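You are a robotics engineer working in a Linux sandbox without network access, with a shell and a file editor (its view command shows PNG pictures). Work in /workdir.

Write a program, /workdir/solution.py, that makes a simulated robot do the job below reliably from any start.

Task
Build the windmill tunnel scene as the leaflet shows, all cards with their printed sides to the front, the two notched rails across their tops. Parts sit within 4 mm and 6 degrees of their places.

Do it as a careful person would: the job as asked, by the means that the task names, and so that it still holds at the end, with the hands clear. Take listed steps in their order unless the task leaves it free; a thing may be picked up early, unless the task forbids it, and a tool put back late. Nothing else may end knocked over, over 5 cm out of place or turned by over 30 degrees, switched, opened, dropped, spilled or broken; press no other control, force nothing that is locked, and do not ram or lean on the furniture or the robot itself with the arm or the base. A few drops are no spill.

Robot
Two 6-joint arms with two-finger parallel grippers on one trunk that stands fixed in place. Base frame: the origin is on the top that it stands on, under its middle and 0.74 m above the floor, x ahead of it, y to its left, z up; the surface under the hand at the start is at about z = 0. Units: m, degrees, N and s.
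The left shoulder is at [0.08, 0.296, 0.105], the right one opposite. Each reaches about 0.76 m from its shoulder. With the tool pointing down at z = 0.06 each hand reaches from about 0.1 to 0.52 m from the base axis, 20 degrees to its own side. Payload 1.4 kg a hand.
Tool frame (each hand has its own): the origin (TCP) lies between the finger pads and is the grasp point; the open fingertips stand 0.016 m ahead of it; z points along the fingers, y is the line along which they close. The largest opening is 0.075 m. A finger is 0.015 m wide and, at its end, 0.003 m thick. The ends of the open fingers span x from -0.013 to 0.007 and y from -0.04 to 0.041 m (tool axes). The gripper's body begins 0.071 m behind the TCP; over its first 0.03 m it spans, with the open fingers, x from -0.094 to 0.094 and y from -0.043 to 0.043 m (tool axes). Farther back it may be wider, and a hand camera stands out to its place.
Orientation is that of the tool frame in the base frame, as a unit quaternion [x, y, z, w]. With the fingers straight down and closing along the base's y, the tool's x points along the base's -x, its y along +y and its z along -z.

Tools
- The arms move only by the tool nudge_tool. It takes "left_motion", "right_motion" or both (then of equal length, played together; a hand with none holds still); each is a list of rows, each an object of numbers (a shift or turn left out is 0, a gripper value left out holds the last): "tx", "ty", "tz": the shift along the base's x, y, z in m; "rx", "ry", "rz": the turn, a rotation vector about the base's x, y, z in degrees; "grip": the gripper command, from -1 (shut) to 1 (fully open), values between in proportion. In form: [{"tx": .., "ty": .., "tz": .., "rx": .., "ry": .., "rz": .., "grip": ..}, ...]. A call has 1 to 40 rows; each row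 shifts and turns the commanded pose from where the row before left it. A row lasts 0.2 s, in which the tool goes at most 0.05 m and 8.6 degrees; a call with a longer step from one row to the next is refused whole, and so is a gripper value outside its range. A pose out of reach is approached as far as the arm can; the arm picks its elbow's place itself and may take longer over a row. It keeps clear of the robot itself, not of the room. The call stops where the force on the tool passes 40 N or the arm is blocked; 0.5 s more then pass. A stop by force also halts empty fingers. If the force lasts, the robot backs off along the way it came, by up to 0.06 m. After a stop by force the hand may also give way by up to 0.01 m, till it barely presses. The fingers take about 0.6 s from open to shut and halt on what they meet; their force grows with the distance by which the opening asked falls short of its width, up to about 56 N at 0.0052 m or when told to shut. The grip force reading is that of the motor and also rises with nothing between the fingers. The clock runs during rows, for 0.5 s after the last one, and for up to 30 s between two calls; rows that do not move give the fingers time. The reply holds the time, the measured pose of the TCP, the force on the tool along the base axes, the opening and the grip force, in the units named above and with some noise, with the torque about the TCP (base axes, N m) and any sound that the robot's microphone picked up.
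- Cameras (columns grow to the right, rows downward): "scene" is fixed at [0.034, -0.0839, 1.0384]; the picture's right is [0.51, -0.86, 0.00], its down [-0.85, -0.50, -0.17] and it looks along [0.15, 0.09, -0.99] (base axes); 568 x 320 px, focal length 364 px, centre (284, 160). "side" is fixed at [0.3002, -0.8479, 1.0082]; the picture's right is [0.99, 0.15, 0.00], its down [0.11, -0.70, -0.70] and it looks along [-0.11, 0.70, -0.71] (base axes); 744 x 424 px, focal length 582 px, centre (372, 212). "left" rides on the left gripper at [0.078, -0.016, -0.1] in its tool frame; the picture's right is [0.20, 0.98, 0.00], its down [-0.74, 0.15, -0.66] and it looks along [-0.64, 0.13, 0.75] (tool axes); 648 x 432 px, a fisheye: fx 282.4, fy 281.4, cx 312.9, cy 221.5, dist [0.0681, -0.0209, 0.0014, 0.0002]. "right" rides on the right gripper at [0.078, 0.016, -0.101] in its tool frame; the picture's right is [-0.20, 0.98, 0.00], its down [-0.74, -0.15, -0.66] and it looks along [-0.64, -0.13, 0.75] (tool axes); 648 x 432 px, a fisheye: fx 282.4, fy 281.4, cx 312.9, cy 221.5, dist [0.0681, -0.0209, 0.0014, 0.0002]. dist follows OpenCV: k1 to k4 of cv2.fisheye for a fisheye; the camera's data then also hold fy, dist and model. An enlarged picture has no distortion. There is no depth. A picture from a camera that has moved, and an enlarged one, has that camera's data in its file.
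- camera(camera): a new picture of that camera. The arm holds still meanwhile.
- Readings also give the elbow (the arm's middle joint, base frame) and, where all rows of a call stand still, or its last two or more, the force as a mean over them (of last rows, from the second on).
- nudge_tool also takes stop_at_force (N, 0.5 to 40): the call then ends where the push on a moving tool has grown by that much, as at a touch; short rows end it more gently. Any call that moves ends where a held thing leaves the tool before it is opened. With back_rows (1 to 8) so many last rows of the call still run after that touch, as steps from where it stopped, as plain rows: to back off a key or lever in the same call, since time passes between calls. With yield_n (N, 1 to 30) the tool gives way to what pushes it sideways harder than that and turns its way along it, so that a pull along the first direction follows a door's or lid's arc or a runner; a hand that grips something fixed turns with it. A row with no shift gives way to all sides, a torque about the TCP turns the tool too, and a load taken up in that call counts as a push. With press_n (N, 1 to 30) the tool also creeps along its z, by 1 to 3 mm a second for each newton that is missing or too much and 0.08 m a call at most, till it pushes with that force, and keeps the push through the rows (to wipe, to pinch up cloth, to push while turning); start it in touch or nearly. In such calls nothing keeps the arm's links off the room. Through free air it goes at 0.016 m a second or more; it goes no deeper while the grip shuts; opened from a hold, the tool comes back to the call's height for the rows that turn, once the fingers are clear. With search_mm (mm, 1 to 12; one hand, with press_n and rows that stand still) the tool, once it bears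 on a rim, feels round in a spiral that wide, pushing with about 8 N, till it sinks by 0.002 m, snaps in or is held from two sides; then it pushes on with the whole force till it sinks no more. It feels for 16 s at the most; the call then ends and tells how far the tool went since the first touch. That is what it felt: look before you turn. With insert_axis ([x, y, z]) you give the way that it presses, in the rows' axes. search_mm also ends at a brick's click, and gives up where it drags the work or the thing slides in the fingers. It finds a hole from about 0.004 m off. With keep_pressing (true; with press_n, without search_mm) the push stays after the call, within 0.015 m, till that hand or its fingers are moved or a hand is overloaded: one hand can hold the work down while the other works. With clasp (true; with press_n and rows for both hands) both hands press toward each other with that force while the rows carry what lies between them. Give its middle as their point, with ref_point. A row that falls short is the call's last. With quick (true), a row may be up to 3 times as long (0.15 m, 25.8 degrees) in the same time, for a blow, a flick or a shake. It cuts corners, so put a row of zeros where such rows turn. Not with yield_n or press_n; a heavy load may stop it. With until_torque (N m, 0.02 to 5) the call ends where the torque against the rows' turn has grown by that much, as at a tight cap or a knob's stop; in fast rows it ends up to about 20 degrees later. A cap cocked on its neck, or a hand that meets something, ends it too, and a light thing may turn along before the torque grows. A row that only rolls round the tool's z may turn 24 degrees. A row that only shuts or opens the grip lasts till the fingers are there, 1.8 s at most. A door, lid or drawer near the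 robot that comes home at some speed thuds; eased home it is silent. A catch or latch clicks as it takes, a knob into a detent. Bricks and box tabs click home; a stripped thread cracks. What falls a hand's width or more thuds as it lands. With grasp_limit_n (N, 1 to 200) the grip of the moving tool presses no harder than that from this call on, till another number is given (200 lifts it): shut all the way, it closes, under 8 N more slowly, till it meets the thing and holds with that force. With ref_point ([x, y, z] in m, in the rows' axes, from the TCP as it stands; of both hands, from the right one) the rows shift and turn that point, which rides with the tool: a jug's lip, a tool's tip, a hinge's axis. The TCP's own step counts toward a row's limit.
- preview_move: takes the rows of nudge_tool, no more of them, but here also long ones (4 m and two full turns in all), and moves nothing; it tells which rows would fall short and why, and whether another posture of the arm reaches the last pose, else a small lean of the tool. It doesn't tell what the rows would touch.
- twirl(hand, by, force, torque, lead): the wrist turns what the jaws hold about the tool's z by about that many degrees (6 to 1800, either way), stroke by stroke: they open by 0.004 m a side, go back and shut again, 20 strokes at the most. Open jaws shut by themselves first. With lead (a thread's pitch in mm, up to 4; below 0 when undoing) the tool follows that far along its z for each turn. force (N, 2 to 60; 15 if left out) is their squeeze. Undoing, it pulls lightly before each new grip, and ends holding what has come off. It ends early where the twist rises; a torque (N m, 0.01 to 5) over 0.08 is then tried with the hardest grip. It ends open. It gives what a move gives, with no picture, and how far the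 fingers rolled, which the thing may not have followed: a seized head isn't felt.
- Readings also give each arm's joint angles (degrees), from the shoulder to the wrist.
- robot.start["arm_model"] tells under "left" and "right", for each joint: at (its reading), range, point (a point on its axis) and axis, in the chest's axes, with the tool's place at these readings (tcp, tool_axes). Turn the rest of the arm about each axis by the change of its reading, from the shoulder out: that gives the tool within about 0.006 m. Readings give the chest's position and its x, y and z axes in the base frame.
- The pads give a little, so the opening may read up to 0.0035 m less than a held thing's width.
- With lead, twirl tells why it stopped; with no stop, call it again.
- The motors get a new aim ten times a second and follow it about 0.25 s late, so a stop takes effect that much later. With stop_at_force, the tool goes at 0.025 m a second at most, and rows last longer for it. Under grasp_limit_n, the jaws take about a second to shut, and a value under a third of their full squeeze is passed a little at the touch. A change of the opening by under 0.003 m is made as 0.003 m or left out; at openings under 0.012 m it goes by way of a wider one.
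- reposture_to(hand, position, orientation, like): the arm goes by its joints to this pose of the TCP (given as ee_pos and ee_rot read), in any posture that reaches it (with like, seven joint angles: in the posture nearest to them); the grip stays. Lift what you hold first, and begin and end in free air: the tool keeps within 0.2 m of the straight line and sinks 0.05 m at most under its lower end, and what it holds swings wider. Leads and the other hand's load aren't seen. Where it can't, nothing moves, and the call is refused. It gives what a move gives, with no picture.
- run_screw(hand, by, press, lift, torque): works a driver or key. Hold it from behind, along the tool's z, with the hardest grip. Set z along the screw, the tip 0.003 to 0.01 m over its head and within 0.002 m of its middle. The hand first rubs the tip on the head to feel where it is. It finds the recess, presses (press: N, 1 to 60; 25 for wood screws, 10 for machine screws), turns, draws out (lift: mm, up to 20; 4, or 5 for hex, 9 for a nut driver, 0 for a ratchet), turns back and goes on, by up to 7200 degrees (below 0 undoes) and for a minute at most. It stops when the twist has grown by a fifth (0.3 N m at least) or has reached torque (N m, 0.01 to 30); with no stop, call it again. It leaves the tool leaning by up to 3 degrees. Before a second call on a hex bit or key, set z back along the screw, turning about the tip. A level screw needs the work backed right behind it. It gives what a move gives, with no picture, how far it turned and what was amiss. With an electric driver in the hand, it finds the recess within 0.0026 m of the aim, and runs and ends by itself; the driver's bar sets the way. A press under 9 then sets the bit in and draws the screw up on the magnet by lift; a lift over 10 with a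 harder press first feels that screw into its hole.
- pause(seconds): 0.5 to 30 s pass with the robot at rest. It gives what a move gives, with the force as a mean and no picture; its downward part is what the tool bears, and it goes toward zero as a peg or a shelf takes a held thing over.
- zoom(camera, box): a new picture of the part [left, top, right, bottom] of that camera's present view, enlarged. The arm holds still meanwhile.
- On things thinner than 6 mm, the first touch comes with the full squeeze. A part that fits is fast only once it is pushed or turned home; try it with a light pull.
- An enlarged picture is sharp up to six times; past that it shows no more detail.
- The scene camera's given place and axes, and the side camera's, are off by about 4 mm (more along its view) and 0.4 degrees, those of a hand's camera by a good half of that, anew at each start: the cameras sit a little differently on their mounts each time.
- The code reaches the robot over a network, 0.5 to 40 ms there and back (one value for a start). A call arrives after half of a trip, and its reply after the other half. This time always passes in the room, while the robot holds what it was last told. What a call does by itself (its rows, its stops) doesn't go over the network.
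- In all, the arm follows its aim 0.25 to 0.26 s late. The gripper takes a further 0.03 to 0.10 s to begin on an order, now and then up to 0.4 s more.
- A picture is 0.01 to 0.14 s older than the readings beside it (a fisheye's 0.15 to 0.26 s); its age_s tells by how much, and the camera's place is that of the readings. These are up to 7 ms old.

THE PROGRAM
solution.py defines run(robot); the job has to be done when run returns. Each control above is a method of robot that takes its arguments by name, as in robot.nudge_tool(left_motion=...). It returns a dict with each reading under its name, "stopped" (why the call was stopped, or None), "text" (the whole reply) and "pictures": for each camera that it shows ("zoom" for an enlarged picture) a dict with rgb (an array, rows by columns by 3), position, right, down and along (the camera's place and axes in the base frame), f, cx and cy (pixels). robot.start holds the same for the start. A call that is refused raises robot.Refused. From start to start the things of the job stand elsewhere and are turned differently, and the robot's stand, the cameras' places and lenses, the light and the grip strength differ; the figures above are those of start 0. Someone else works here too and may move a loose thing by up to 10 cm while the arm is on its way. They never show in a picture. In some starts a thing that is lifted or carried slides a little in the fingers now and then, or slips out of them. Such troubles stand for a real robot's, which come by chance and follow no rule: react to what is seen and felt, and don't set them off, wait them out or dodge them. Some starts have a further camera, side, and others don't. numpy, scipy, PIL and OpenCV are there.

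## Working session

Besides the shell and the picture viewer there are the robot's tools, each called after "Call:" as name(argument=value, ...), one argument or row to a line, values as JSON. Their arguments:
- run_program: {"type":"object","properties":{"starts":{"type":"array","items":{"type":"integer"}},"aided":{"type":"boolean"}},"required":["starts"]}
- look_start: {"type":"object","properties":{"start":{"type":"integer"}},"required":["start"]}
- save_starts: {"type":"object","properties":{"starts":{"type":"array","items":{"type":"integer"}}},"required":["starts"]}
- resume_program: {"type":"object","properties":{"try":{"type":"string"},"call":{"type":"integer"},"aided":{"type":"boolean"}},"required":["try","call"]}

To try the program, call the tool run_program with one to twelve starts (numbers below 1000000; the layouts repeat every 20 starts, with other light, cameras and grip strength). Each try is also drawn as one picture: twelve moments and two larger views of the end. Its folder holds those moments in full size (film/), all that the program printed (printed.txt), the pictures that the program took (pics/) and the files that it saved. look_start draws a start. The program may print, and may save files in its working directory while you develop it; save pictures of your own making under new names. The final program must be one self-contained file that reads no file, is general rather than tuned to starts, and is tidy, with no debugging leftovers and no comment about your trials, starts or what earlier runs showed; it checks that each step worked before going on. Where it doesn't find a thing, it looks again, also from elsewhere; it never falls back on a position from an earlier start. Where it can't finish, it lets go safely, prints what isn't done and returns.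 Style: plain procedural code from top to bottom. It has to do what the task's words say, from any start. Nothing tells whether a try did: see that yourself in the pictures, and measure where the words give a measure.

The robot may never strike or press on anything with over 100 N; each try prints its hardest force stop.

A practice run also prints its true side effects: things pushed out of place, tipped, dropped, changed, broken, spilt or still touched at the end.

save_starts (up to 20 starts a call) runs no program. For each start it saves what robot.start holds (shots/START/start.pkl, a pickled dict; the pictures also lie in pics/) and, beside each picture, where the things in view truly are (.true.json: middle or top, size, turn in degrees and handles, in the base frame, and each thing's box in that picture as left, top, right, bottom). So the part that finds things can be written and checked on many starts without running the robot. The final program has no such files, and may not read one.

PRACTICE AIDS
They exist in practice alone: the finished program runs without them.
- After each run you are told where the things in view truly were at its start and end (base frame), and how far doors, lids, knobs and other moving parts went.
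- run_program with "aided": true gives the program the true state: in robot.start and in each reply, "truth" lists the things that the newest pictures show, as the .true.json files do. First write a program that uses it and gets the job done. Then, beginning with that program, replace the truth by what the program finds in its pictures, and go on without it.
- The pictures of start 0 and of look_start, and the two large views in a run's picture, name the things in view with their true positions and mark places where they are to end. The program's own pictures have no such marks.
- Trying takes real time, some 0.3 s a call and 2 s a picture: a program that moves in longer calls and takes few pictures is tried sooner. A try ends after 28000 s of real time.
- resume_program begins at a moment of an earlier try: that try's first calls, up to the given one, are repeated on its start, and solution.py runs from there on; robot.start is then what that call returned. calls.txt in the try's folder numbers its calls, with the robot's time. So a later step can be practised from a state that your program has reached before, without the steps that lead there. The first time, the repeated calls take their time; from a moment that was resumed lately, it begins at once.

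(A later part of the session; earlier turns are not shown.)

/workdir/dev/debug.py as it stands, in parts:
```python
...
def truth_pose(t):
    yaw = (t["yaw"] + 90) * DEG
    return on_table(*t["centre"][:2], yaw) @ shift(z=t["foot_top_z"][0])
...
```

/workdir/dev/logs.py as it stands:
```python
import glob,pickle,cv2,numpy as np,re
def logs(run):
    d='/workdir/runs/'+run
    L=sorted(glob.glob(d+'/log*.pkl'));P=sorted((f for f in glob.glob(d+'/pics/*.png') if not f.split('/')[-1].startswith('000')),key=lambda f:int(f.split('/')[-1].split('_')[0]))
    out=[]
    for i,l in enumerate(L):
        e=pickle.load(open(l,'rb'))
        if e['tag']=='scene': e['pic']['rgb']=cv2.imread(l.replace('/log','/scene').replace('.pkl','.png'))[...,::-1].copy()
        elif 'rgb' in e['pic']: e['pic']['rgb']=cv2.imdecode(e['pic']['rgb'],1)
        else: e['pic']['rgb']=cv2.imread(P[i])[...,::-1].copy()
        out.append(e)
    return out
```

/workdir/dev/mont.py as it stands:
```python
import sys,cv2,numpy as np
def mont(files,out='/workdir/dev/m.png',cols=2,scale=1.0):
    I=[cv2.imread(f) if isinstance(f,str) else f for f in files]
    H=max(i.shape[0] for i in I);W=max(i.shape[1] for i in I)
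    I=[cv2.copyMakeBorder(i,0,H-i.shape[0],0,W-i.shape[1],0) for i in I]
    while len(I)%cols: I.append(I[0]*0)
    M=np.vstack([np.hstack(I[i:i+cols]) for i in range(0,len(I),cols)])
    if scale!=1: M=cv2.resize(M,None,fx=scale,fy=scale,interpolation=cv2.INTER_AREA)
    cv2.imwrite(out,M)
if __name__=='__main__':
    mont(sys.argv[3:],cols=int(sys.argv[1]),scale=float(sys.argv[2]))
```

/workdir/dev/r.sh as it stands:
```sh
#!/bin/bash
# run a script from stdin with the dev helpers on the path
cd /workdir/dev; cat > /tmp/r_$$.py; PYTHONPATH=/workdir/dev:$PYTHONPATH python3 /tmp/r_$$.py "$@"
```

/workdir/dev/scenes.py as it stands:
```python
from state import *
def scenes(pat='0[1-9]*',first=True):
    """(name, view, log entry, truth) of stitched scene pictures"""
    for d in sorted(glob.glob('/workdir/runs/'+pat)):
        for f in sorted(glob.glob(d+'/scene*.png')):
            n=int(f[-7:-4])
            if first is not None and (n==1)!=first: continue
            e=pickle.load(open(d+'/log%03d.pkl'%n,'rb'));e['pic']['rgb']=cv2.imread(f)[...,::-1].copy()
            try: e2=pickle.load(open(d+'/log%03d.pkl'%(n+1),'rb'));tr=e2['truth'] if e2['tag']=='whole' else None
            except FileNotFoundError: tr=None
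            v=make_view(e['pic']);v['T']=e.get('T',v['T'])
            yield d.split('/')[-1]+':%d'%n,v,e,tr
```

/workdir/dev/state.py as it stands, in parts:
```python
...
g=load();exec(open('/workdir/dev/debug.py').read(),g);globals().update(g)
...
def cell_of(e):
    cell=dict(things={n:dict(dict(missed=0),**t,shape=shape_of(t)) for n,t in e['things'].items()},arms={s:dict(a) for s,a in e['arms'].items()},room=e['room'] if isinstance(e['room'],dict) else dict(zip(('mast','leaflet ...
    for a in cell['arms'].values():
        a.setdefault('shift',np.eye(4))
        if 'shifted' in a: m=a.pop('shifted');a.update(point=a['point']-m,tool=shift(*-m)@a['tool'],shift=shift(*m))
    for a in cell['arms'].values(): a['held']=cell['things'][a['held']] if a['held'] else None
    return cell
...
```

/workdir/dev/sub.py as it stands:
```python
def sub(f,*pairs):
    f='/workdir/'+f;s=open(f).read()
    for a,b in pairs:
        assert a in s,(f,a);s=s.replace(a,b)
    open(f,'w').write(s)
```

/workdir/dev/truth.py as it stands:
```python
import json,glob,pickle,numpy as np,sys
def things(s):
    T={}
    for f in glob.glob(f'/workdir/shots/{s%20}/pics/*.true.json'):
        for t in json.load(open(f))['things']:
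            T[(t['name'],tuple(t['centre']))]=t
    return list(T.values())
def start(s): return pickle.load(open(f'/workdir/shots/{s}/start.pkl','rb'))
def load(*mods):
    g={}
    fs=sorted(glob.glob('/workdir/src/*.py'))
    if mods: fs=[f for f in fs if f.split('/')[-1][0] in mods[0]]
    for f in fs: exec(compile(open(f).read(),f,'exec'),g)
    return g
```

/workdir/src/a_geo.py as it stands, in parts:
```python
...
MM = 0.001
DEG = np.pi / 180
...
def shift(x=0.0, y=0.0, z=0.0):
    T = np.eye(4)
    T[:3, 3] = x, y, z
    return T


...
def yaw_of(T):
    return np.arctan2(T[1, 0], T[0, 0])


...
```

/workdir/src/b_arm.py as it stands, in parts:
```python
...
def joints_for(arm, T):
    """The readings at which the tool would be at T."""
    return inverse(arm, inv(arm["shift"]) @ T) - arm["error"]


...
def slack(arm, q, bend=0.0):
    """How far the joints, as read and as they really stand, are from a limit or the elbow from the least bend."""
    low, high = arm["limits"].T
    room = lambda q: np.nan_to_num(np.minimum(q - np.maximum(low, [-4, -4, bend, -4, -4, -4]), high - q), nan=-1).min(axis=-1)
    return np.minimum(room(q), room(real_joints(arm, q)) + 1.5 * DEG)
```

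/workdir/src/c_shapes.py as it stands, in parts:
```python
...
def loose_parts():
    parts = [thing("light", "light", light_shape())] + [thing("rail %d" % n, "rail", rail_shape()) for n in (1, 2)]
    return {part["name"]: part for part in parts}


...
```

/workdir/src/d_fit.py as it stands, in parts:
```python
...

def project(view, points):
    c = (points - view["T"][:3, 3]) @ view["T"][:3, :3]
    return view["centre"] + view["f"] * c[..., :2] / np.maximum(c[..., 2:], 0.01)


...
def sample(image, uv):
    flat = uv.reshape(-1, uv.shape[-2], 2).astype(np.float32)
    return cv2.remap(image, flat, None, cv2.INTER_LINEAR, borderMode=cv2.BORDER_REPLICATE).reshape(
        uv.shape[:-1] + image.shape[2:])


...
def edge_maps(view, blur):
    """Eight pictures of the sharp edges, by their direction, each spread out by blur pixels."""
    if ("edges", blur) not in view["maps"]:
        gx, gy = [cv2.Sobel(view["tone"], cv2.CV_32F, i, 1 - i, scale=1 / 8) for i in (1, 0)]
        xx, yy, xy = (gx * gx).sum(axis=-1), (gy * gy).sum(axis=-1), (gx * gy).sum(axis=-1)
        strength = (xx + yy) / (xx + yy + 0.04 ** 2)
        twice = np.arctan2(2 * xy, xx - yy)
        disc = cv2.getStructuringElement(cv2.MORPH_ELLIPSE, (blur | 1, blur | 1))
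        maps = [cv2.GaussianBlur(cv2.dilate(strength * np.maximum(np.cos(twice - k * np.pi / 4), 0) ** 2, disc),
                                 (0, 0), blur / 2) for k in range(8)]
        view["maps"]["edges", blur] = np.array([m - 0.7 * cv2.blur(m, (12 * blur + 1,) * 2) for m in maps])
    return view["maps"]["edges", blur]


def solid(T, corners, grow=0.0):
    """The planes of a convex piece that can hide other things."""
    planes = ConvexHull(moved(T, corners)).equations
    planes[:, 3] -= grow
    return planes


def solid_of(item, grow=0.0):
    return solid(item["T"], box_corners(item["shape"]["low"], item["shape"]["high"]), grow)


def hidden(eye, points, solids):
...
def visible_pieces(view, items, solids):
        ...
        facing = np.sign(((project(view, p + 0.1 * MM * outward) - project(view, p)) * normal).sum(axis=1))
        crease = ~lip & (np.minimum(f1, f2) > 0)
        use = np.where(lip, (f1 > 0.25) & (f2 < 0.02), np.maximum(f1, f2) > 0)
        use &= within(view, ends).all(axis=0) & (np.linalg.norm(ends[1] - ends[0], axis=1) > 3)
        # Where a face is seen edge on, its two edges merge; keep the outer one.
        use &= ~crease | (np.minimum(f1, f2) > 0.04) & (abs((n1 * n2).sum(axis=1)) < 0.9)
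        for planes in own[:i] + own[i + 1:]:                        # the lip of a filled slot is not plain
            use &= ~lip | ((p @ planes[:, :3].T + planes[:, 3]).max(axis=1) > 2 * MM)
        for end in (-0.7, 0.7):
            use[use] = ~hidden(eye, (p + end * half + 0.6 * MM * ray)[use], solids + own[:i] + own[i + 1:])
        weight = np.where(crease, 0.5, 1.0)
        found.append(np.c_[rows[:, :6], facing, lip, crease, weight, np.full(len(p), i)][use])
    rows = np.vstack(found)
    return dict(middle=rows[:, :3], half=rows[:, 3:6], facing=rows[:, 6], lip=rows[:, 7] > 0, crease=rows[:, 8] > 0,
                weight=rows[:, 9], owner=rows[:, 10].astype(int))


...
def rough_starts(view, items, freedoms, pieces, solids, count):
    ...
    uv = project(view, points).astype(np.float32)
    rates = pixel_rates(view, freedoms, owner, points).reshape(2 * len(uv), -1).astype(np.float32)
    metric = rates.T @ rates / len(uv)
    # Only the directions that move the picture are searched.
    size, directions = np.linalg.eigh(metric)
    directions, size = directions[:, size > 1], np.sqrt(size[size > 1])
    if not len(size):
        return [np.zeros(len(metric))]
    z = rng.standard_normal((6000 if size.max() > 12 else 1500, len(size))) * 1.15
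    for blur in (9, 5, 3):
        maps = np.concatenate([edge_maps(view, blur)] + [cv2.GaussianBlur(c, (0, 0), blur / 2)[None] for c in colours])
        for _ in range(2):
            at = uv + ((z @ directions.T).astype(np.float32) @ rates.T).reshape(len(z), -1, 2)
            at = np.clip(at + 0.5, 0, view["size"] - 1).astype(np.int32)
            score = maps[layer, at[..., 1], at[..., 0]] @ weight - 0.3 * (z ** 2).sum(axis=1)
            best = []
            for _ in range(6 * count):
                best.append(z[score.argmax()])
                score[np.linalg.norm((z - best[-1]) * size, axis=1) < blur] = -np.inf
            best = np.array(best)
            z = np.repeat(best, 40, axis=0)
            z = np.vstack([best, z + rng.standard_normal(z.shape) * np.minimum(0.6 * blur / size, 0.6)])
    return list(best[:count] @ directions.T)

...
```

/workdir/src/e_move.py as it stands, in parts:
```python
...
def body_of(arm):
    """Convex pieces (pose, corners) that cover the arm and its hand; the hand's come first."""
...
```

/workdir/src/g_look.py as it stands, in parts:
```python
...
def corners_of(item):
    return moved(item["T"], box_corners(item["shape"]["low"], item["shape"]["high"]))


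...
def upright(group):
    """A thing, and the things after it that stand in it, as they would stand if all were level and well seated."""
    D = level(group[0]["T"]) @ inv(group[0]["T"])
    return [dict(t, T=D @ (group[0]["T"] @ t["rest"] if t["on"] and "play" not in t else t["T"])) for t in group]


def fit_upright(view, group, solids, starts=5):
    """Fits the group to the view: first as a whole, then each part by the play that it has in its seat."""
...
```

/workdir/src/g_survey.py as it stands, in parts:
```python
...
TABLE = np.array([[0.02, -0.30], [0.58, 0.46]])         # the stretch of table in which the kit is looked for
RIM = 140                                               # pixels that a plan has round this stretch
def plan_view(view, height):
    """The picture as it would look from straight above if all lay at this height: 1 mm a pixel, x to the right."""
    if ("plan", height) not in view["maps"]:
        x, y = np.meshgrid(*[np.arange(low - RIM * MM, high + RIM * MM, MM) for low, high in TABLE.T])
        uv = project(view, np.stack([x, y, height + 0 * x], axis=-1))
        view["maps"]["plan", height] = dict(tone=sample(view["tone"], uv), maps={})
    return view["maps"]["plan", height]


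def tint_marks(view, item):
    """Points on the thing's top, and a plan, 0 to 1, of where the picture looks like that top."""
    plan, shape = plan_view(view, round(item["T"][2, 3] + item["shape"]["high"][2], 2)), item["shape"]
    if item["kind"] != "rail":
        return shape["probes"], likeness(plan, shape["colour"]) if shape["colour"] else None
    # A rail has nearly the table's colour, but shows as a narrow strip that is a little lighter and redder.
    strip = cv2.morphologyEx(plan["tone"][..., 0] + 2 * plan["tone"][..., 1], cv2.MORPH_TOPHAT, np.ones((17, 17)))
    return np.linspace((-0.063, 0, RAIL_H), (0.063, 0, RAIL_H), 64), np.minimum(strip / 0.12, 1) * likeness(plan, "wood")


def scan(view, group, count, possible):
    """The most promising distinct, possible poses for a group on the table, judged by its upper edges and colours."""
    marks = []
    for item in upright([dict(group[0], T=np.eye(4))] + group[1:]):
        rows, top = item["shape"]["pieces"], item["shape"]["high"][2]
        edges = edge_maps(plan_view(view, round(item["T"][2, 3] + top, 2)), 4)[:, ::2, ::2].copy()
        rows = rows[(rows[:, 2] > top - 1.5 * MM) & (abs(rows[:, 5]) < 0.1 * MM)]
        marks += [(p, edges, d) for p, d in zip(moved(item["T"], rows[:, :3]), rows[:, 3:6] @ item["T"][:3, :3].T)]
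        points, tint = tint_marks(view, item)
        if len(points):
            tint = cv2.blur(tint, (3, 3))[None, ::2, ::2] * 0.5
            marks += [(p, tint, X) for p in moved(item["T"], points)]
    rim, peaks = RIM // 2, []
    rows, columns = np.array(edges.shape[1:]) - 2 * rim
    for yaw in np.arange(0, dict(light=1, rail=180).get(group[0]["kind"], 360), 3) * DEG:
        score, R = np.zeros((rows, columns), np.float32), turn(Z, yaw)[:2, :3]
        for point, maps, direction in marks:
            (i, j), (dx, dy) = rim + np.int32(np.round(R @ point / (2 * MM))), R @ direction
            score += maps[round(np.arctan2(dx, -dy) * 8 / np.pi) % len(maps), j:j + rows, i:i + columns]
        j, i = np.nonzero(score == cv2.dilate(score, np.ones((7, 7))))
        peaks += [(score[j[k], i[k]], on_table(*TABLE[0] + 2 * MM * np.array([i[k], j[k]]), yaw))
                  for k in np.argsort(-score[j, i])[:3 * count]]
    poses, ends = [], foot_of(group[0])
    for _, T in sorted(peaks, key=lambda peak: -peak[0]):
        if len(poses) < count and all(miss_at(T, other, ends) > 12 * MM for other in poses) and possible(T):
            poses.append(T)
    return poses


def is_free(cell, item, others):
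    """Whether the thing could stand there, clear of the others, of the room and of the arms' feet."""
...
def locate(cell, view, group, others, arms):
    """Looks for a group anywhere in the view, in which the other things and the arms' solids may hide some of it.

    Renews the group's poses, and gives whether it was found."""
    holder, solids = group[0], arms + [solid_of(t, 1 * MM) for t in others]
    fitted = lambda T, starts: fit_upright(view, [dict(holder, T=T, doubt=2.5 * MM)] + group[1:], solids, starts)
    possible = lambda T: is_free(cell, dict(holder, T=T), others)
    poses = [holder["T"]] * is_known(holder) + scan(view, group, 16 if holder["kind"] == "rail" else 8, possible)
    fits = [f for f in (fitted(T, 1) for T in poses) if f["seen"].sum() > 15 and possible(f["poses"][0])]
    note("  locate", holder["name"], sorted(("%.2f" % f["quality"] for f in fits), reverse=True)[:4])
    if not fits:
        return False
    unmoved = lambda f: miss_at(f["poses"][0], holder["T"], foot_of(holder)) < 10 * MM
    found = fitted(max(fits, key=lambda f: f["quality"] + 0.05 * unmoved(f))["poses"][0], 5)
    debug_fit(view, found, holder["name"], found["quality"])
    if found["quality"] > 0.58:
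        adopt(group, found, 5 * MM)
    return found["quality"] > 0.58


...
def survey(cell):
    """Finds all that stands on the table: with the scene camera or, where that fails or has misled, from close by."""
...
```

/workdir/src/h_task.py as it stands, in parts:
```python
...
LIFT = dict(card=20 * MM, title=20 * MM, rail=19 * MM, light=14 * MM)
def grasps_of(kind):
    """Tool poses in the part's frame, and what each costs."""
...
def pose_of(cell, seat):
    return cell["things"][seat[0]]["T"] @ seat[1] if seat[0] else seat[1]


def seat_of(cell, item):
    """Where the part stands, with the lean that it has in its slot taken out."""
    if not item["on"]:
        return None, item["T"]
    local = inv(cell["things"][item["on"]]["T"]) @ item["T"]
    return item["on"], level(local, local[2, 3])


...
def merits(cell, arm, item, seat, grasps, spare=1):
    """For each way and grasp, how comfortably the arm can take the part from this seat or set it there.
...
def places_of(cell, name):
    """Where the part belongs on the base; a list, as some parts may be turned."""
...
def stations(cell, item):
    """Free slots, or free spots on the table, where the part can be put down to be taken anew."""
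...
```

```bash
cd /workdir && cat dev/state.py dev/t31.py; cat runs/023_start52/printed.txt; free -g; nproc
```

```text
from truth import *
from logs import logs
g=load();exec(open('/workdir/dev/debug.py').read(),g);globals().update(g)
g['note']=lambda *w:print(*w)
from mont import mont
def shape_of(t):
    k=t['kind']
    return base_shape() if k=='base' else card_shape(t['name'] if t['name'] in ORDER else None) if k=='card' else title_shape() if k=='title' else rail_shape() if k=='rail' else light_shape() if k=='light' else rack_shape(3 if t['name']=='rack 1' else 4)
def cell_of(e):
    cell=dict(things={n:dict(dict(missed=0),**t,shape=shape_of(t)) for n,t in e['things'].items()},arms={s:dict(a) for s,a in e['arms'].items()},room=e['room'] if isinstance(e['room'],dict) else dict(zip(('mast','leaflet'),e['room'])))
    for a in cell['arms'].values():
        a.setdefault('shift',np.eye(4))
        if 'shifted' in a: m=a.pop('shifted');a.update(point=a['point']-m,tool=shift(*-m)@a['tool'],shift=shift(*m))
    for a in cell['arms'].values(): a['held']=cell['things'][a['held']] if a['held'] else None
    return cell
def last(): return sorted(glob.glob('/workdir/runs/*'))[-1].split('/')[-1]
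def rect(v,T,u,w,origin,ur,wr,s=6,grid=5):
    """rectified picture of the plane origin + a*u + b*w in frame T (mm)"""
    a,b=np.meshgrid(np.arange(ur[0],ur[1],1/s),np.arange(wr[1],wr[0],-1/s))
    P=(np.array(origin)+a[...,None]*u+b[...,None]*w)*MM
    uv=project(v,moved(T,P.reshape(-1,3))).reshape(a.shape+(2,)).astype(np.float32)
    im=cv2.remap(np.ascontiguousarray(v['rgb'][...,::-1]),uv,None,cv2.INTER_CUBIC)
    for i in range(-200,200,grid):
        for j in range(-200,200,grid):
            if grid: cv2.circle(im,(int(round((i-ur[0])*s)),int(round((wr[1]-j)*s))),1,(255,255,255) if i%(2*grid) or j%(2*grid) else (0,255,255),-1)
    return im
def replay(L,n):
    e=L[n-1];cell=cell_of(e);arm=cell['arms'][e['side']];v=make_view(e['pic']);v['T']=tool_of(arm)@arm['eye']
    return cell,arm,v
def true_in_base(e,item):
    """true centre of the part in the base's frame (mm), and the estimate's own centre"""
    tb=[t for t in e['truth'] if t['name'].startswith('slotted')]
    key={'rail':'notched','light':'battery','title':'white title'}.get(item['kind'],item['name'])
    tr=[t for t in e['truth'] if t['name'].startswith(key)]
    if not tb or not tr: return None
    t=min(tr,key=lambda t:np.linalg.norm(t['centre']-item['T'][:3,3]))
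    return moved(inv(truth_pose(tb[0])),t['centre'])/MM
def est_in_base(B,T,item): return moved(inv(B)@T,[0,0,(0.035 if item['kind']=='light' else item['shape']['high'][2])/2])/MM
from scenes import *
import sys,time,os
os.chdir('/tmp')
out=[]
g['note']=lambda *w:out.append(w)
g['park']=g['surveyed']=lambda c:0
def nosearch(cell,G,o): out.append(('SEARCH',G[0]['name']))
g['search']=nosearch
first={'f':True,'l':False}[sys.argv[2]] if sys.argv[2:] else True
for name,v,e,tr in scenes(sys.argv[1],first):
    cell=cell_of(e);out.clear();g['scene_picture']=lambda *a:v
    if first: cell['things']={**make_kit(),**loose_parts()}
    if any('rest' not in t for t in cell['things'].values()): continue
    old={n:t['T'] for n,t in cell['things'].items()}
    t0=time.time();survey(cell);row=[];T=cell['things']
    if first and tr:
        c=dict(room={});truth_survey(c,tr);TT=c['things'];D=TT['base']['T']@inv(T['base']['T'])
    else: TT={n:dict(T[n],T=P) for n,P in old.items()};D=TT['base']['T']@inv(T['base']['T']);row.append('D %s %.0f'%((old['base']-T['base']['T'])[:2,3]/MM,yaw_of(D)/DEG))
    for n,t in T.items():
        if t['on'] or 'match' not in t: continue
        tt=min([u for u in TT.values() if u['kind']==t['kind']],key=lambda u:np.linalg.norm((u['T']-t['T'])[:3,3]))
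        E=inv(tt['T'])@D@t['T'];row.append('%s %.2f %.0f,%.0f'%(n[::len(n)-1],t['match'],np.hypot(*E[:2,3])/MM,0 if n=='light' else (yaw_of(E)/DEG+90)%180-90 if 'rail' in n or n=='rack 1' else yaw_of(E)/DEG))
    if not first: row.append(' '.join('%.1f/%d'%(t['match'],t['seen']) for t in riders_of(cell,T['base'])))
    print(name[9:],' | '.join(row),[w[1] for w in out if w[0]=='SEARCH'],'leaf',['%.3f'%(w[1]+(D@T['base']['T']-T['base']['T'])[0,3]) for w in out if 'leaflet' in w[0]],'%.0fs'%(time.time()-t0),flush=True);cv2.imwrite('/tmp/s_%s.jpg'%name[9:11],v['overlay'])
               total        used        free      shared  buff/cache   available
Mem:               3           0           2           0           1           3
Swap:              0           0           0
2
```

```bash
cd /workdir && cat dev/scenes.py; timeout 300 dev/r.sh <<'EOF'
from scenes import *
import resource,time,os
os.chdir('/tmp')
g['park']=g['surveyed']=lambda c:0
for name,v,e,tr in scenes('023_start52',False):
    cell=cell_of(e);g['scene_picture']=lambda *a:v
    print(name,v['size'],list(cell['things']))
    t=time.time();survey(cell);print(time.time()-t,resource.getrusage(resource.RUSAGE_SELF).ru_maxrss/1e3)
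EOF
```

```text
from state import *
def scenes(pat='0[1-9]*',first=True):
    """(name, view, log entry, truth) of stitched scene pictures"""
    for d in sorted(glob.glob('/workdir/runs/'+pat)):
        for f in sorted(glob.glob(d+'/scene*.png')):
            n=int(f[-7:-4])
            if first is not None and (n==1)!=first: continue
            e=pickle.load(open(d+'/log%03d.pkl'%n,'rb'));e['pic']['rgb']=cv2.imread(f)[...,::-1].copy()
            try: e2=pickle.load(open(d+'/log%03d.pkl'%(n+1),'rb'));tr=e2['truth'] if e2['tag']=='whole' else None
            except FileNotFoundError: tr=None
            v=make_view(e['pic']);v['T']=e.get('T',v['T'])
            yield d.split('/')[-1]+':%d'%n,v,e,tr
023_start52:15 [1256  960] ['base', 'rack 2', 'title', 'card 3', 'card 4', 'card 5', 'rack 1', 'card 7', 'card 8', 'card 9', 'light', 'rail 1', 'rail 2']
  locate base ['0.92', '0.92', '0.92', '0.79']
  locate rack 2 ['0.89', '0.89', '0.81', '0.80']
  locate rack 1 ['0.82', '0.82', '0.82', '0.82']
  locate light ['0.81', '0.23']
  locate rail 1 ['0.80', '0.67', '0.50', '0.48']
  locate rail 2 ['0.67', '0.48', '0.48', '0.47']
  leaflet 0.49400000000000016 0.4555593941386714
7.850279808044434 521.856
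```

```bash
cd /workdir; python3 dev/mont.py 3 0.7 runs/023_start51/fit066.jpg runs/023_start51/fit067.jpg runs/023_start51/fit079.jpg runs/023_start61/fit016.jpg runs/023_start64/fit061.jpg runs/023_start64/fit064.jpg; ls runs/023_start61/fit01[5-9]*
```

```text
runs/023_start61/fit015.jpg
runs/023_start61/fit016.jpg
runs/023_start61/fit017.jpg
```

View /workdir/dev/m.png

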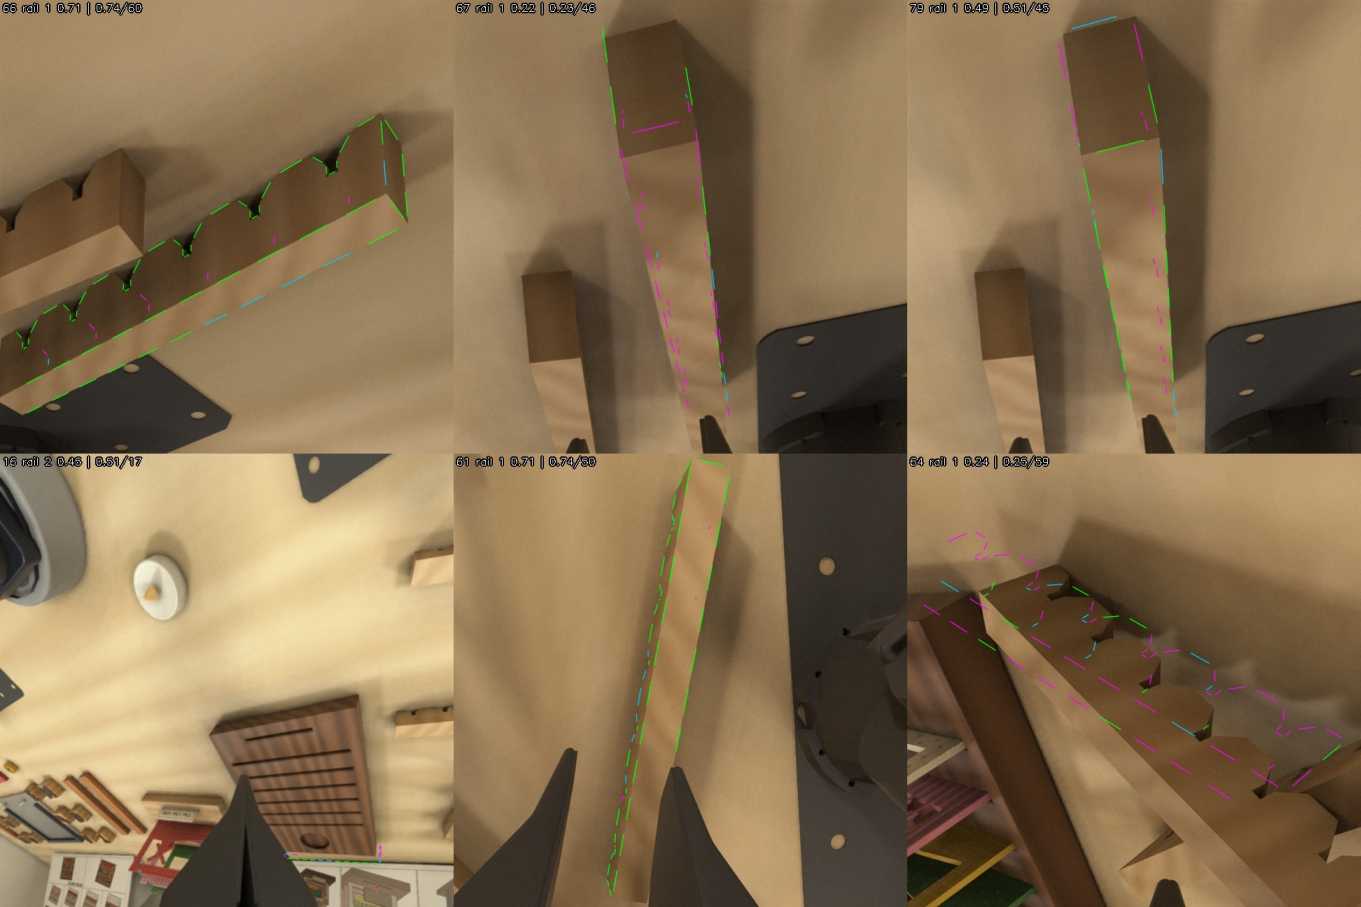

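```bash
cd /workdir && dev/r.sh <<'EOF'
from state import *
L=logs('023_start60');e=L[74];print(e['tag'])
cell=cell_of(e);it=cell['things']['rail 2']
print(it['T'][:3,3],yaw_of(it['T'])/DEG,it['on'],it['failures'],cell['room']['leaflet'][0][0,3])
G,cost=grasps_of('rail')
for a in cell['arms'].values():
    print(a['side'],a['error']/DEG)
    for seat in [seat_of(cell,it)]+places_of(cell,'rail 2'):
        m=merits(cell,a,it,seat,G).max(axis=0)
        low=joints_for(a,pose_of(cell,seat)@G);room=slack(a,low,24*DEG)/DEG
        hi=joints_for(a,pose_of(cell,seat)@shift(z=LIFT['rail'])@G);room2=slack(a,hi,24*DEG)/DEG
        print(seat[0],pose_of(cell,seat)[:3,3]*1000,np.isfinite(m).sum(),m.max(),'room',room.max(),np.minimum(room,room2).max(),(np.minimum(room,room2)>1).sum())
print(len(stations(cell,it)))
EOF
python3 dev/mont.py 2 0.55 runs/023_start61/fit015.jpg runs/023_start60/fit074.jpg
```

```text
whole
[ 0.5  0.1 -0. ] 90.02620124606086 None [] 0.48800000000000016
left [-0.5 -0.   0.3 -0.4 -0.5 -0.5]
None [470.8 109.4  -0.4] 0 -inf room 40.27989375962078 36.44190389136693 65
base [343.2 151.5 110.8] 25 -0.24518981698068504 room 47.14107547191608 42.84339014882595 25
base [343.2 151.5 110.8] 25 -0.24518981698068504 room 47.14107547191609 42.84339014882595 25
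right [ 0.   0.1  0.2 -0.3  2.2 -3.3]
None [470.8 109.4  -0.4] 0 -inf room 32.82432636201294 28.885776006967824 4
base [343.2 151.5 110.8] 9 -0.704739321857837 room 10.535544426135422 10.52378124657768 9
base [343.2 151.5 110.8] 9 -0.704739321857837 room 10.535544426135397 10.52378124657768 9
76
```

View /workdir/dev/m.png

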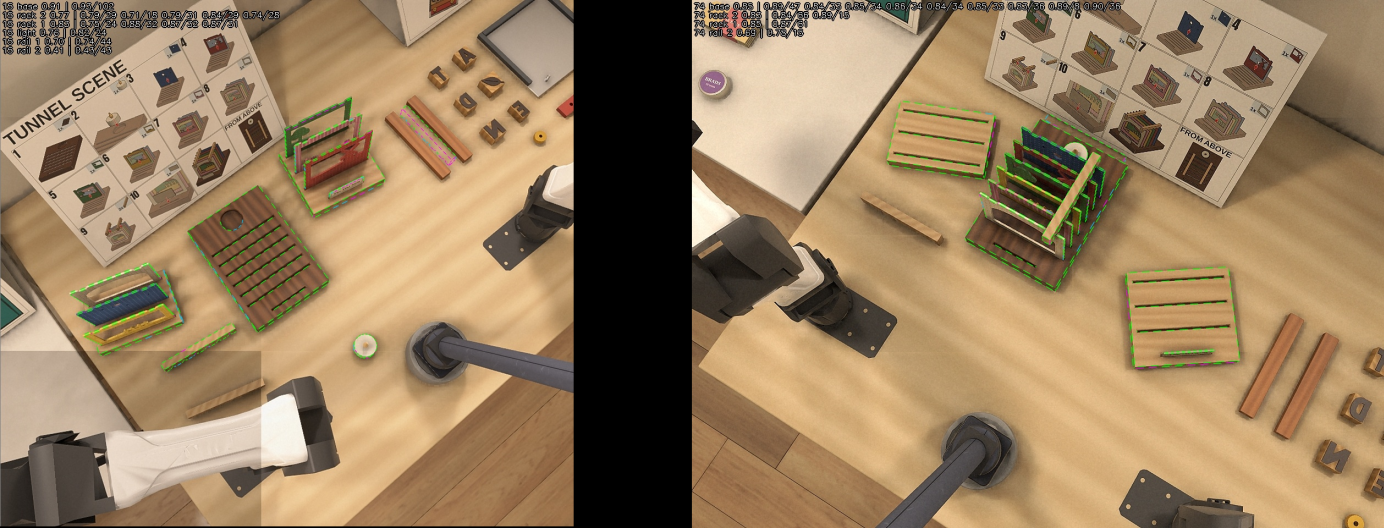

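```bash
cd /workdir && cp -r src /tmp/src_023 && dev/r.sh <<'EOF'
from sub import sub
sub('src/d_fit.py',
('''        for end in (-0.7, 0.7):
            use[use] = ~hidden(eye, (p + end * half + 0.6 * MM * ray)[use], solids + own[:i] + own[i + 1:])
''','''        in_front = solids + own[:i] + own[i + 1:] + [solid_of(item, -0.3 * MM)] * (item["kind"] == "rail")
        for end in (-0.7, 0.7):
            use[use] = ~hidden(eye, (p + end * half + 0.6 * MM * ray)[use], in_front)
'''),
('''def project(view, points):''','''def cropped(view, points, border=60):
    """The part of a view round these points."""
    uv = project(view, points)
    low = np.clip(uv.min(axis=0) - border, 0, view["size"] - border).astype(int)
    high = np.clip(uv.max(axis=0) + border, low + border, view["size"]).astype(int)
    part = np.s_[low[1]:high[1], low[0]:high[0]]
    return dict(view, centre=view["centre"] - low, size=high - low, tone=view["tone"][part].copy(), rgb=view["rgb"][part], maps={})


def project(view, points):'''),
('''        maps = [cv2.GaussianBlur(cv2.dilate(strength * np.maximum(np.cos(twice - k * np.pi / 4), 0) ** 2, disc),
                                 (0, 0), blur / 2) for k in range(8)]
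        view["maps"]["edges", blur] = np.array([m - 0.7 * cv2.blur(m, (12 * blur + 1,) * 2) for m in maps])
''','''        maps = (cv2.GaussianBlur(cv2.dilate(strength * np.maximum(np.cos(twice - k * np.pi / 4), 0) ** 2, disc),
                                 (0, 0), blur / 2) for k in range(8))
        view["maps"]["edges", blur] = np.array([np.float16(m - 0.7 * cv2.blur(m, (12 * blur + 1,) * 2)) for m in maps])
'''),
('''        maps = np.concatenate([edge_maps(view, blur)] + [cv2.GaussianBlur(c, (0, 0), blur / 2)[None] for c in colours])
        for _ in range(2):
            at = uv + ((z @ directions.T).astype(np.float32) @ rates.T).reshape(len(z), -1, 2)
            at = np.clip(at + 0.5, 0, view["size"] - 1).astype(np.int32)
            score = maps[layer, at[..., 1], at[..., 0]] @ weight - 0.3 * (z ** 2).sum(axis=1)
''','''        maps = np.concatenate([edge_maps(view, blur)] + [np.float16(cv2.GaussianBlur(c, (0, 0), blur / 2))[None] for c in colours])
        for _ in range(2):
            score = np.concatenate([rated(maps, z[i:i + 500]) for i in range(0, len(z), 500)])
'''),
('''    z = rng.standard_normal((6000 if''','''
    def rated(maps, z):
        at = uv + ((z @ directions.T).astype(np.float32) @ rates.T).reshape(len(z), -1, 2)
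        at = np.clip(at + 0.5, 0, view["size"] - 1).astype(np.int32)
        return maps[layer, at[..., 1], at[..., 0]] @ weight - 0.3 * (z ** 2).sum(axis=1)

    z = rng.standard_normal((6000 if'''))
sub('src/g_survey.py',
('''    if ("plan", height) not in view["maps"]:
        x, y = np.meshgrid(*[np.arange(low - RIM * MM, high + RIM * MM, MM) for low, high in TABLE.T])
        uv = project(view, np.stack([x, y, height + 0 * x], axis=-1))
        view["maps"]["plan", height] = dict(tone=sample(view["tone"], uv), maps={})
    return view["maps"]["plan", height]
''','''    columns, rows = np.int32(np.round(np.ptp(TABLE, axis=0) / MM)) + 2 * RIM
    line = np.c_[TABLE[0, 0] + (np.arange(columns) - RIM) * MM, np.tile((TABLE[0, 1] - RIM * MM, height), (columns, 1))]
    uv = np.array([np.float32(project(view, line + row * MM * Y)) for row in range(rows)])
    return dict(tone=sample(view["tone"], uv), maps={})
'''),
('''def tint_marks(view, item):
    """Points on the thing's top, and a plan, 0 to 1, of where the picture looks like that top."""
    plan, shape = plan_view(view, round(item["T"][2, 3] + item["shape"]["high"][2], 2)), item["shape"]
''','''def tint_marks(plan, item):
    """Points on the thing's top, and a picture, 0 to 1, of where the plan looks like that top."""
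    shape = item["shape"]
'''),
('''    marks = []
    for item in upright([dict(group[0], T=np.eye(4))] + group[1:]):
        rows, top = item["shape"]["pieces"], item["shape"]["high"][2]
        edges = edge_maps(plan_view(view, round(item["T"][2, 3] + top, 2)), 4)[:, ::2, ::2].copy()
''','''    marks, height = [], None
    for item in upright([dict(group[0], T=np.eye(4))] + group[1:]):
        rows, top = item["shape"]["pieces"], item["shape"]["high"][2]
        if height != (height := round(item["T"][2, 3] + top, 2)):
            plan = plan_view(view, height)
            edges = np.float32(edge_maps(plan, 4)[:, ::2, ::2])
'''),
('points, tint = tint_marks(view, item)','points, tint = tint_marks(plan, item)'),
('''    fitted = lambda T, starts: fit_upright(view, [dict(holder, T=T, doubt=2.5 * MM)] + group[1:], solids, starts)
    possible = lambda T: is_free(cell, dict(holder, T=T), others)
''','''    possible = lambda T: is_free(cell, dict(holder, T=T), others)

    def fitted(T, starts):
        there = [dict(holder, T=T, doubt=2.5 * MM)] + group[1:]
        return fit_upright(cropped(view, np.vstack([corners_of(t) for t in upright(there)])), there, solids, starts)

'''))
EOF
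cat > dev/t40.py <<'EOF'
"""rails in all scene pictures: true candidates against false ones"""
from scenes import *
import sys,time,os,resource
os.chdir('/tmp')
g['note']=lambda *w:0
g['park']=g['surveyed']=g['debug_fit']=lambda *c:0
g['search']=lambda *a:0
rec=[]
for pat in sys.argv[1:]:
  seen=set()
  for name,v,e,tr in scenes(pat,False):
    if name.split(':')[0] in seen: continue
    seen.add(name.split(':')[0])
    cell=cell_of(e);g['scene_picture']=lambda *a:v
    if 'rail 1' not in cell['things']: continue
    if not tr:
        d,n=name.split(':');tr=None
        for k in range(int(n),0,-1):
            x=pickle.load(open('/workdir/runs/%s/log%03d.pkl'%(d,k),'rb'))
            if x['tag']=='whole': tr=x['truth'];break
    rails=[truth_pose(t) for t in tr if t['name'].startswith('notched')]
    for n in ('rail 1','rail 2'): cell['things'].pop(n)
    t0=time.time();survey(cell)
    others=list(cell['things'].values());r=loose_parts()['rail 1']
    arms=[solid(T,c) for a in cell['arms'].values() for T,c in body_of(a)]
    solids=arms+[solid_of(t,MM) for t in others];row=[]
    for rank,T in enumerate(scan(v,[r],16,lambda T:is_free(cell,dict(r,T=T),others))):
        it=dict(r,T=T,doubt=2.5*MM);f=fit_upright(cropped(v,corners_of(it)),[it],solids,1);P=f['poses'][0]
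        ok=[i for i,R in enumerate(rails) if np.linalg.norm((R-P)[:2,3])<.008 and abs(np.sin(yaw_of(R)-yaw_of(P)))<.1]
        row.append((ok[0] if ok else -1,rank,f['quality'],f['seen'][0],P))
    rec.append((name,row,rails))
    best=lambda k:max([x for x in row if x[0]==k],key=lambda x:(x[2]-.4)*x[3],default=None)
    fmt=lambda x:'#%d %.2f/%d'%x[1:4] if x else '   NONE   '
    F=[x for x in row if x[0]==-1 and min(np.linalg.norm((R-x[4])[:2,3]) for R in rails)>.03]
    print(name[4:],fmt(best(0)),'|',fmt(best(1)) if len(rails)>1 else 'unseen','| false',' '.join(fmt(x) for x in sorted(F,key=lambda x:-x[2]*(x[3]>12))[:2]),'%.0fs %dMB'%(time.time()-t0,resource.getrusage(resource.RUSAGE_SELF).ru_maxrss/1e3),flush=True)
EOF
cd dev && (python3 t40.py '023*' > /tmp/a.txt 2>&1 & python3 t40.py '02[012]*' > /tmp/b.txt 2>&1; wait); cat /tmp/a.txt /tmp/b.txt
```

```text
start50:15 #1 0.81/37 | #0 0.79/43 | false #2 0.50/24 #9 0.48/23 11s 213MB
start51:15 #0 0.67/46 | #1 0.59/46 | false #2 0.57/20 #3 0.43/20 12s 218MB
start52:15 #0 0.67/43 | #1 0.80/46 | false #6 0.48/31 #4 0.47/33 12s 227MB
start54:15 #1 0.78/49 | #0 0.83/43 | false #2 0.51/15 #3 0.42/21 10s 227MB
start55:15 #0 0.83/41 | #1 0.81/49 | false #2 0.48/26 #13 0.43/33 11s 227MB
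start56:15 #0 0.85/30 | #1 0.81/37 | false #5 0.40/37 #15 0.33/35 11s 227MB
start58:15 #0 0.78/39 | #1 0.84/41 | false #2 0.32/43 #11 0.27/39 9s 227MB
start59:15 #0 0.76/38 | #1 0.83/43 | false #7 0.48/30 #5 0.41/25 10s 227MB
start60:15 #8 0.84/44 | #1 0.55/46 | false #4 0.67/18 #3 0.66/23 11s 227MB
start61:15 #0 0.00/3 | #1 0.70/44 | false #3 0.60/36 #7 0.48/40 11s 227MB
start62:15 #1 0.82/37 | #0 0.87/29 | false #14 0.42/30 #6 0.37/37 11s 227MB
start64:15 #0 0.88/37 | #1 0.80/49 | false #6 0.47/28 #9 0.43/31 12s 227MB
start40:16 #0 0.75/34 | #1 0.78/37 | false #4 0.66/40 #3 0.66/40 11s 217MB
start44:15 #0 0.86/30 | #1 0.76/43 | false #15 0.36/37 #12 0.32/37 12s 218MB
start47:15 #0 0.55/38 | #1 0.86/41 | false #4 0.60/30 #3 0.43/38 11s 218MB
start53:15 #0 0.88/34 | #1 0.73/37 | false #8 0.48/34 #11 0.35/36 11s 218MB
start40:15 #0 0.75/34 | #1 0.81/37 | false #2 0.67/40 #3 0.67/40 10s 218MB
start41:15 #2 0.65/16 | #0 0.81/37 | false #7 0.42/21 #9 0.40/16 11s 218MB
start43:15    NONE    |    NONE    | false #1 0.54/17 #9 0.43/25 10s 218MB
start45:15 #0 0.81/49 | #1 0.81/49 | false #12 0.38/49 #15 0.35/36 11s 219MB
start53:15 #0 0.89/34 | #1 0.72/37 | false #11 0.44/37 #10 0.41/37 10s 219MB
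start46:15 #0 0.85/49 | #1 0.83/49 | false #3 0.70/40 #14 0.45/37 12s 223MB
start48:15 #0 0.79/43 | #1 0.77/43 | false #2 0.59/19 #6 0.57/22 10s 223MB
start49:15 #0 0.84/28 | #1 0.81/46 | false #11 0.34/20 #12 0.33/15 12s 223MB
start53:15 #0 0.89/34 | #1 0.72/37 | false #5 0.45/34 #11 0.40/37 8s 223MB
start57:15 #0 0.70/37 | #1 0.82/37 | false #2 0.63/16 #15 0.54/18 8s 223MB
```

```bash
cd /workdir && cat > dev/t41.py <<'EOF'
from scenes import *
import sys,os
os.chdir('/tmp')
g['note']=lambda *w:0
dbg=g['debug_fit']
g['park']=g['surveyed']=g['debug_fit']=lambda *c:0
g['search']=lambda *a:0
ims=[]
for spec in sys.argv[1:]:
    pat,ranks=spec.split(':');name,v,e,tr=next(scenes(pat,False))
    cell=cell_of(e);g['scene_picture']=lambda *a:v
    for n in ('rail 1','rail 2'): cell['things'].pop(n)
    survey(cell);others=list(cell['things'].values());r=loose_parts()['rail 1']
    arms=[solid(T,c) for a in cell['arms'].values() for T,c in body_of(a)];solids=arms+[solid_of(t,MM) for t in others]
    P=scan(v,[r],16,lambda T:is_free(cell,dict(r,T=T),others))
    for k in ranks.split(','):
        it=dict(r,T=P[int(k)],doubt=2.5*MM);c=cropped(v,corners_of(it));f=fit_upright(c,[it],solids,1)
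        s=2.5;big=dict(c,rgb=cv2.resize(np.ascontiguousarray(c['rgb']),None,fx=s,fy=s,interpolation=cv2.INTER_CUBIC),f=c['f']*s,centre=(c['centre']+.5)*s-.5)
        dbg(big,f,pat[-2:]+'#'+k,f['quality']);im=np.zeros((480,480,3),np.uint8);o=big['overlay'];t=o[:20,:480].copy();o=o[max(0,(o.shape[0]-480)//2):,max(0,(o.shape[1]-480)//2):][:480,:480];im[:o.shape[0],:o.shape[1]]=o;im[:20,:t.shape[1]]=t;ims.append(im)
ims+=[0*ims[0]]*(-len(ims)%3)
cv2.imwrite('/workdir/dev/m.png',np.vstack([np.hstack(ims[i:i+3]) for i in range(0,len(ims),3)]))
EOF
cd dev && python3 t41.py 023_start60:1,4 023_start51:1 022_start46:3 021_start40:2 020_start47:0
```

```text
(no output)
```

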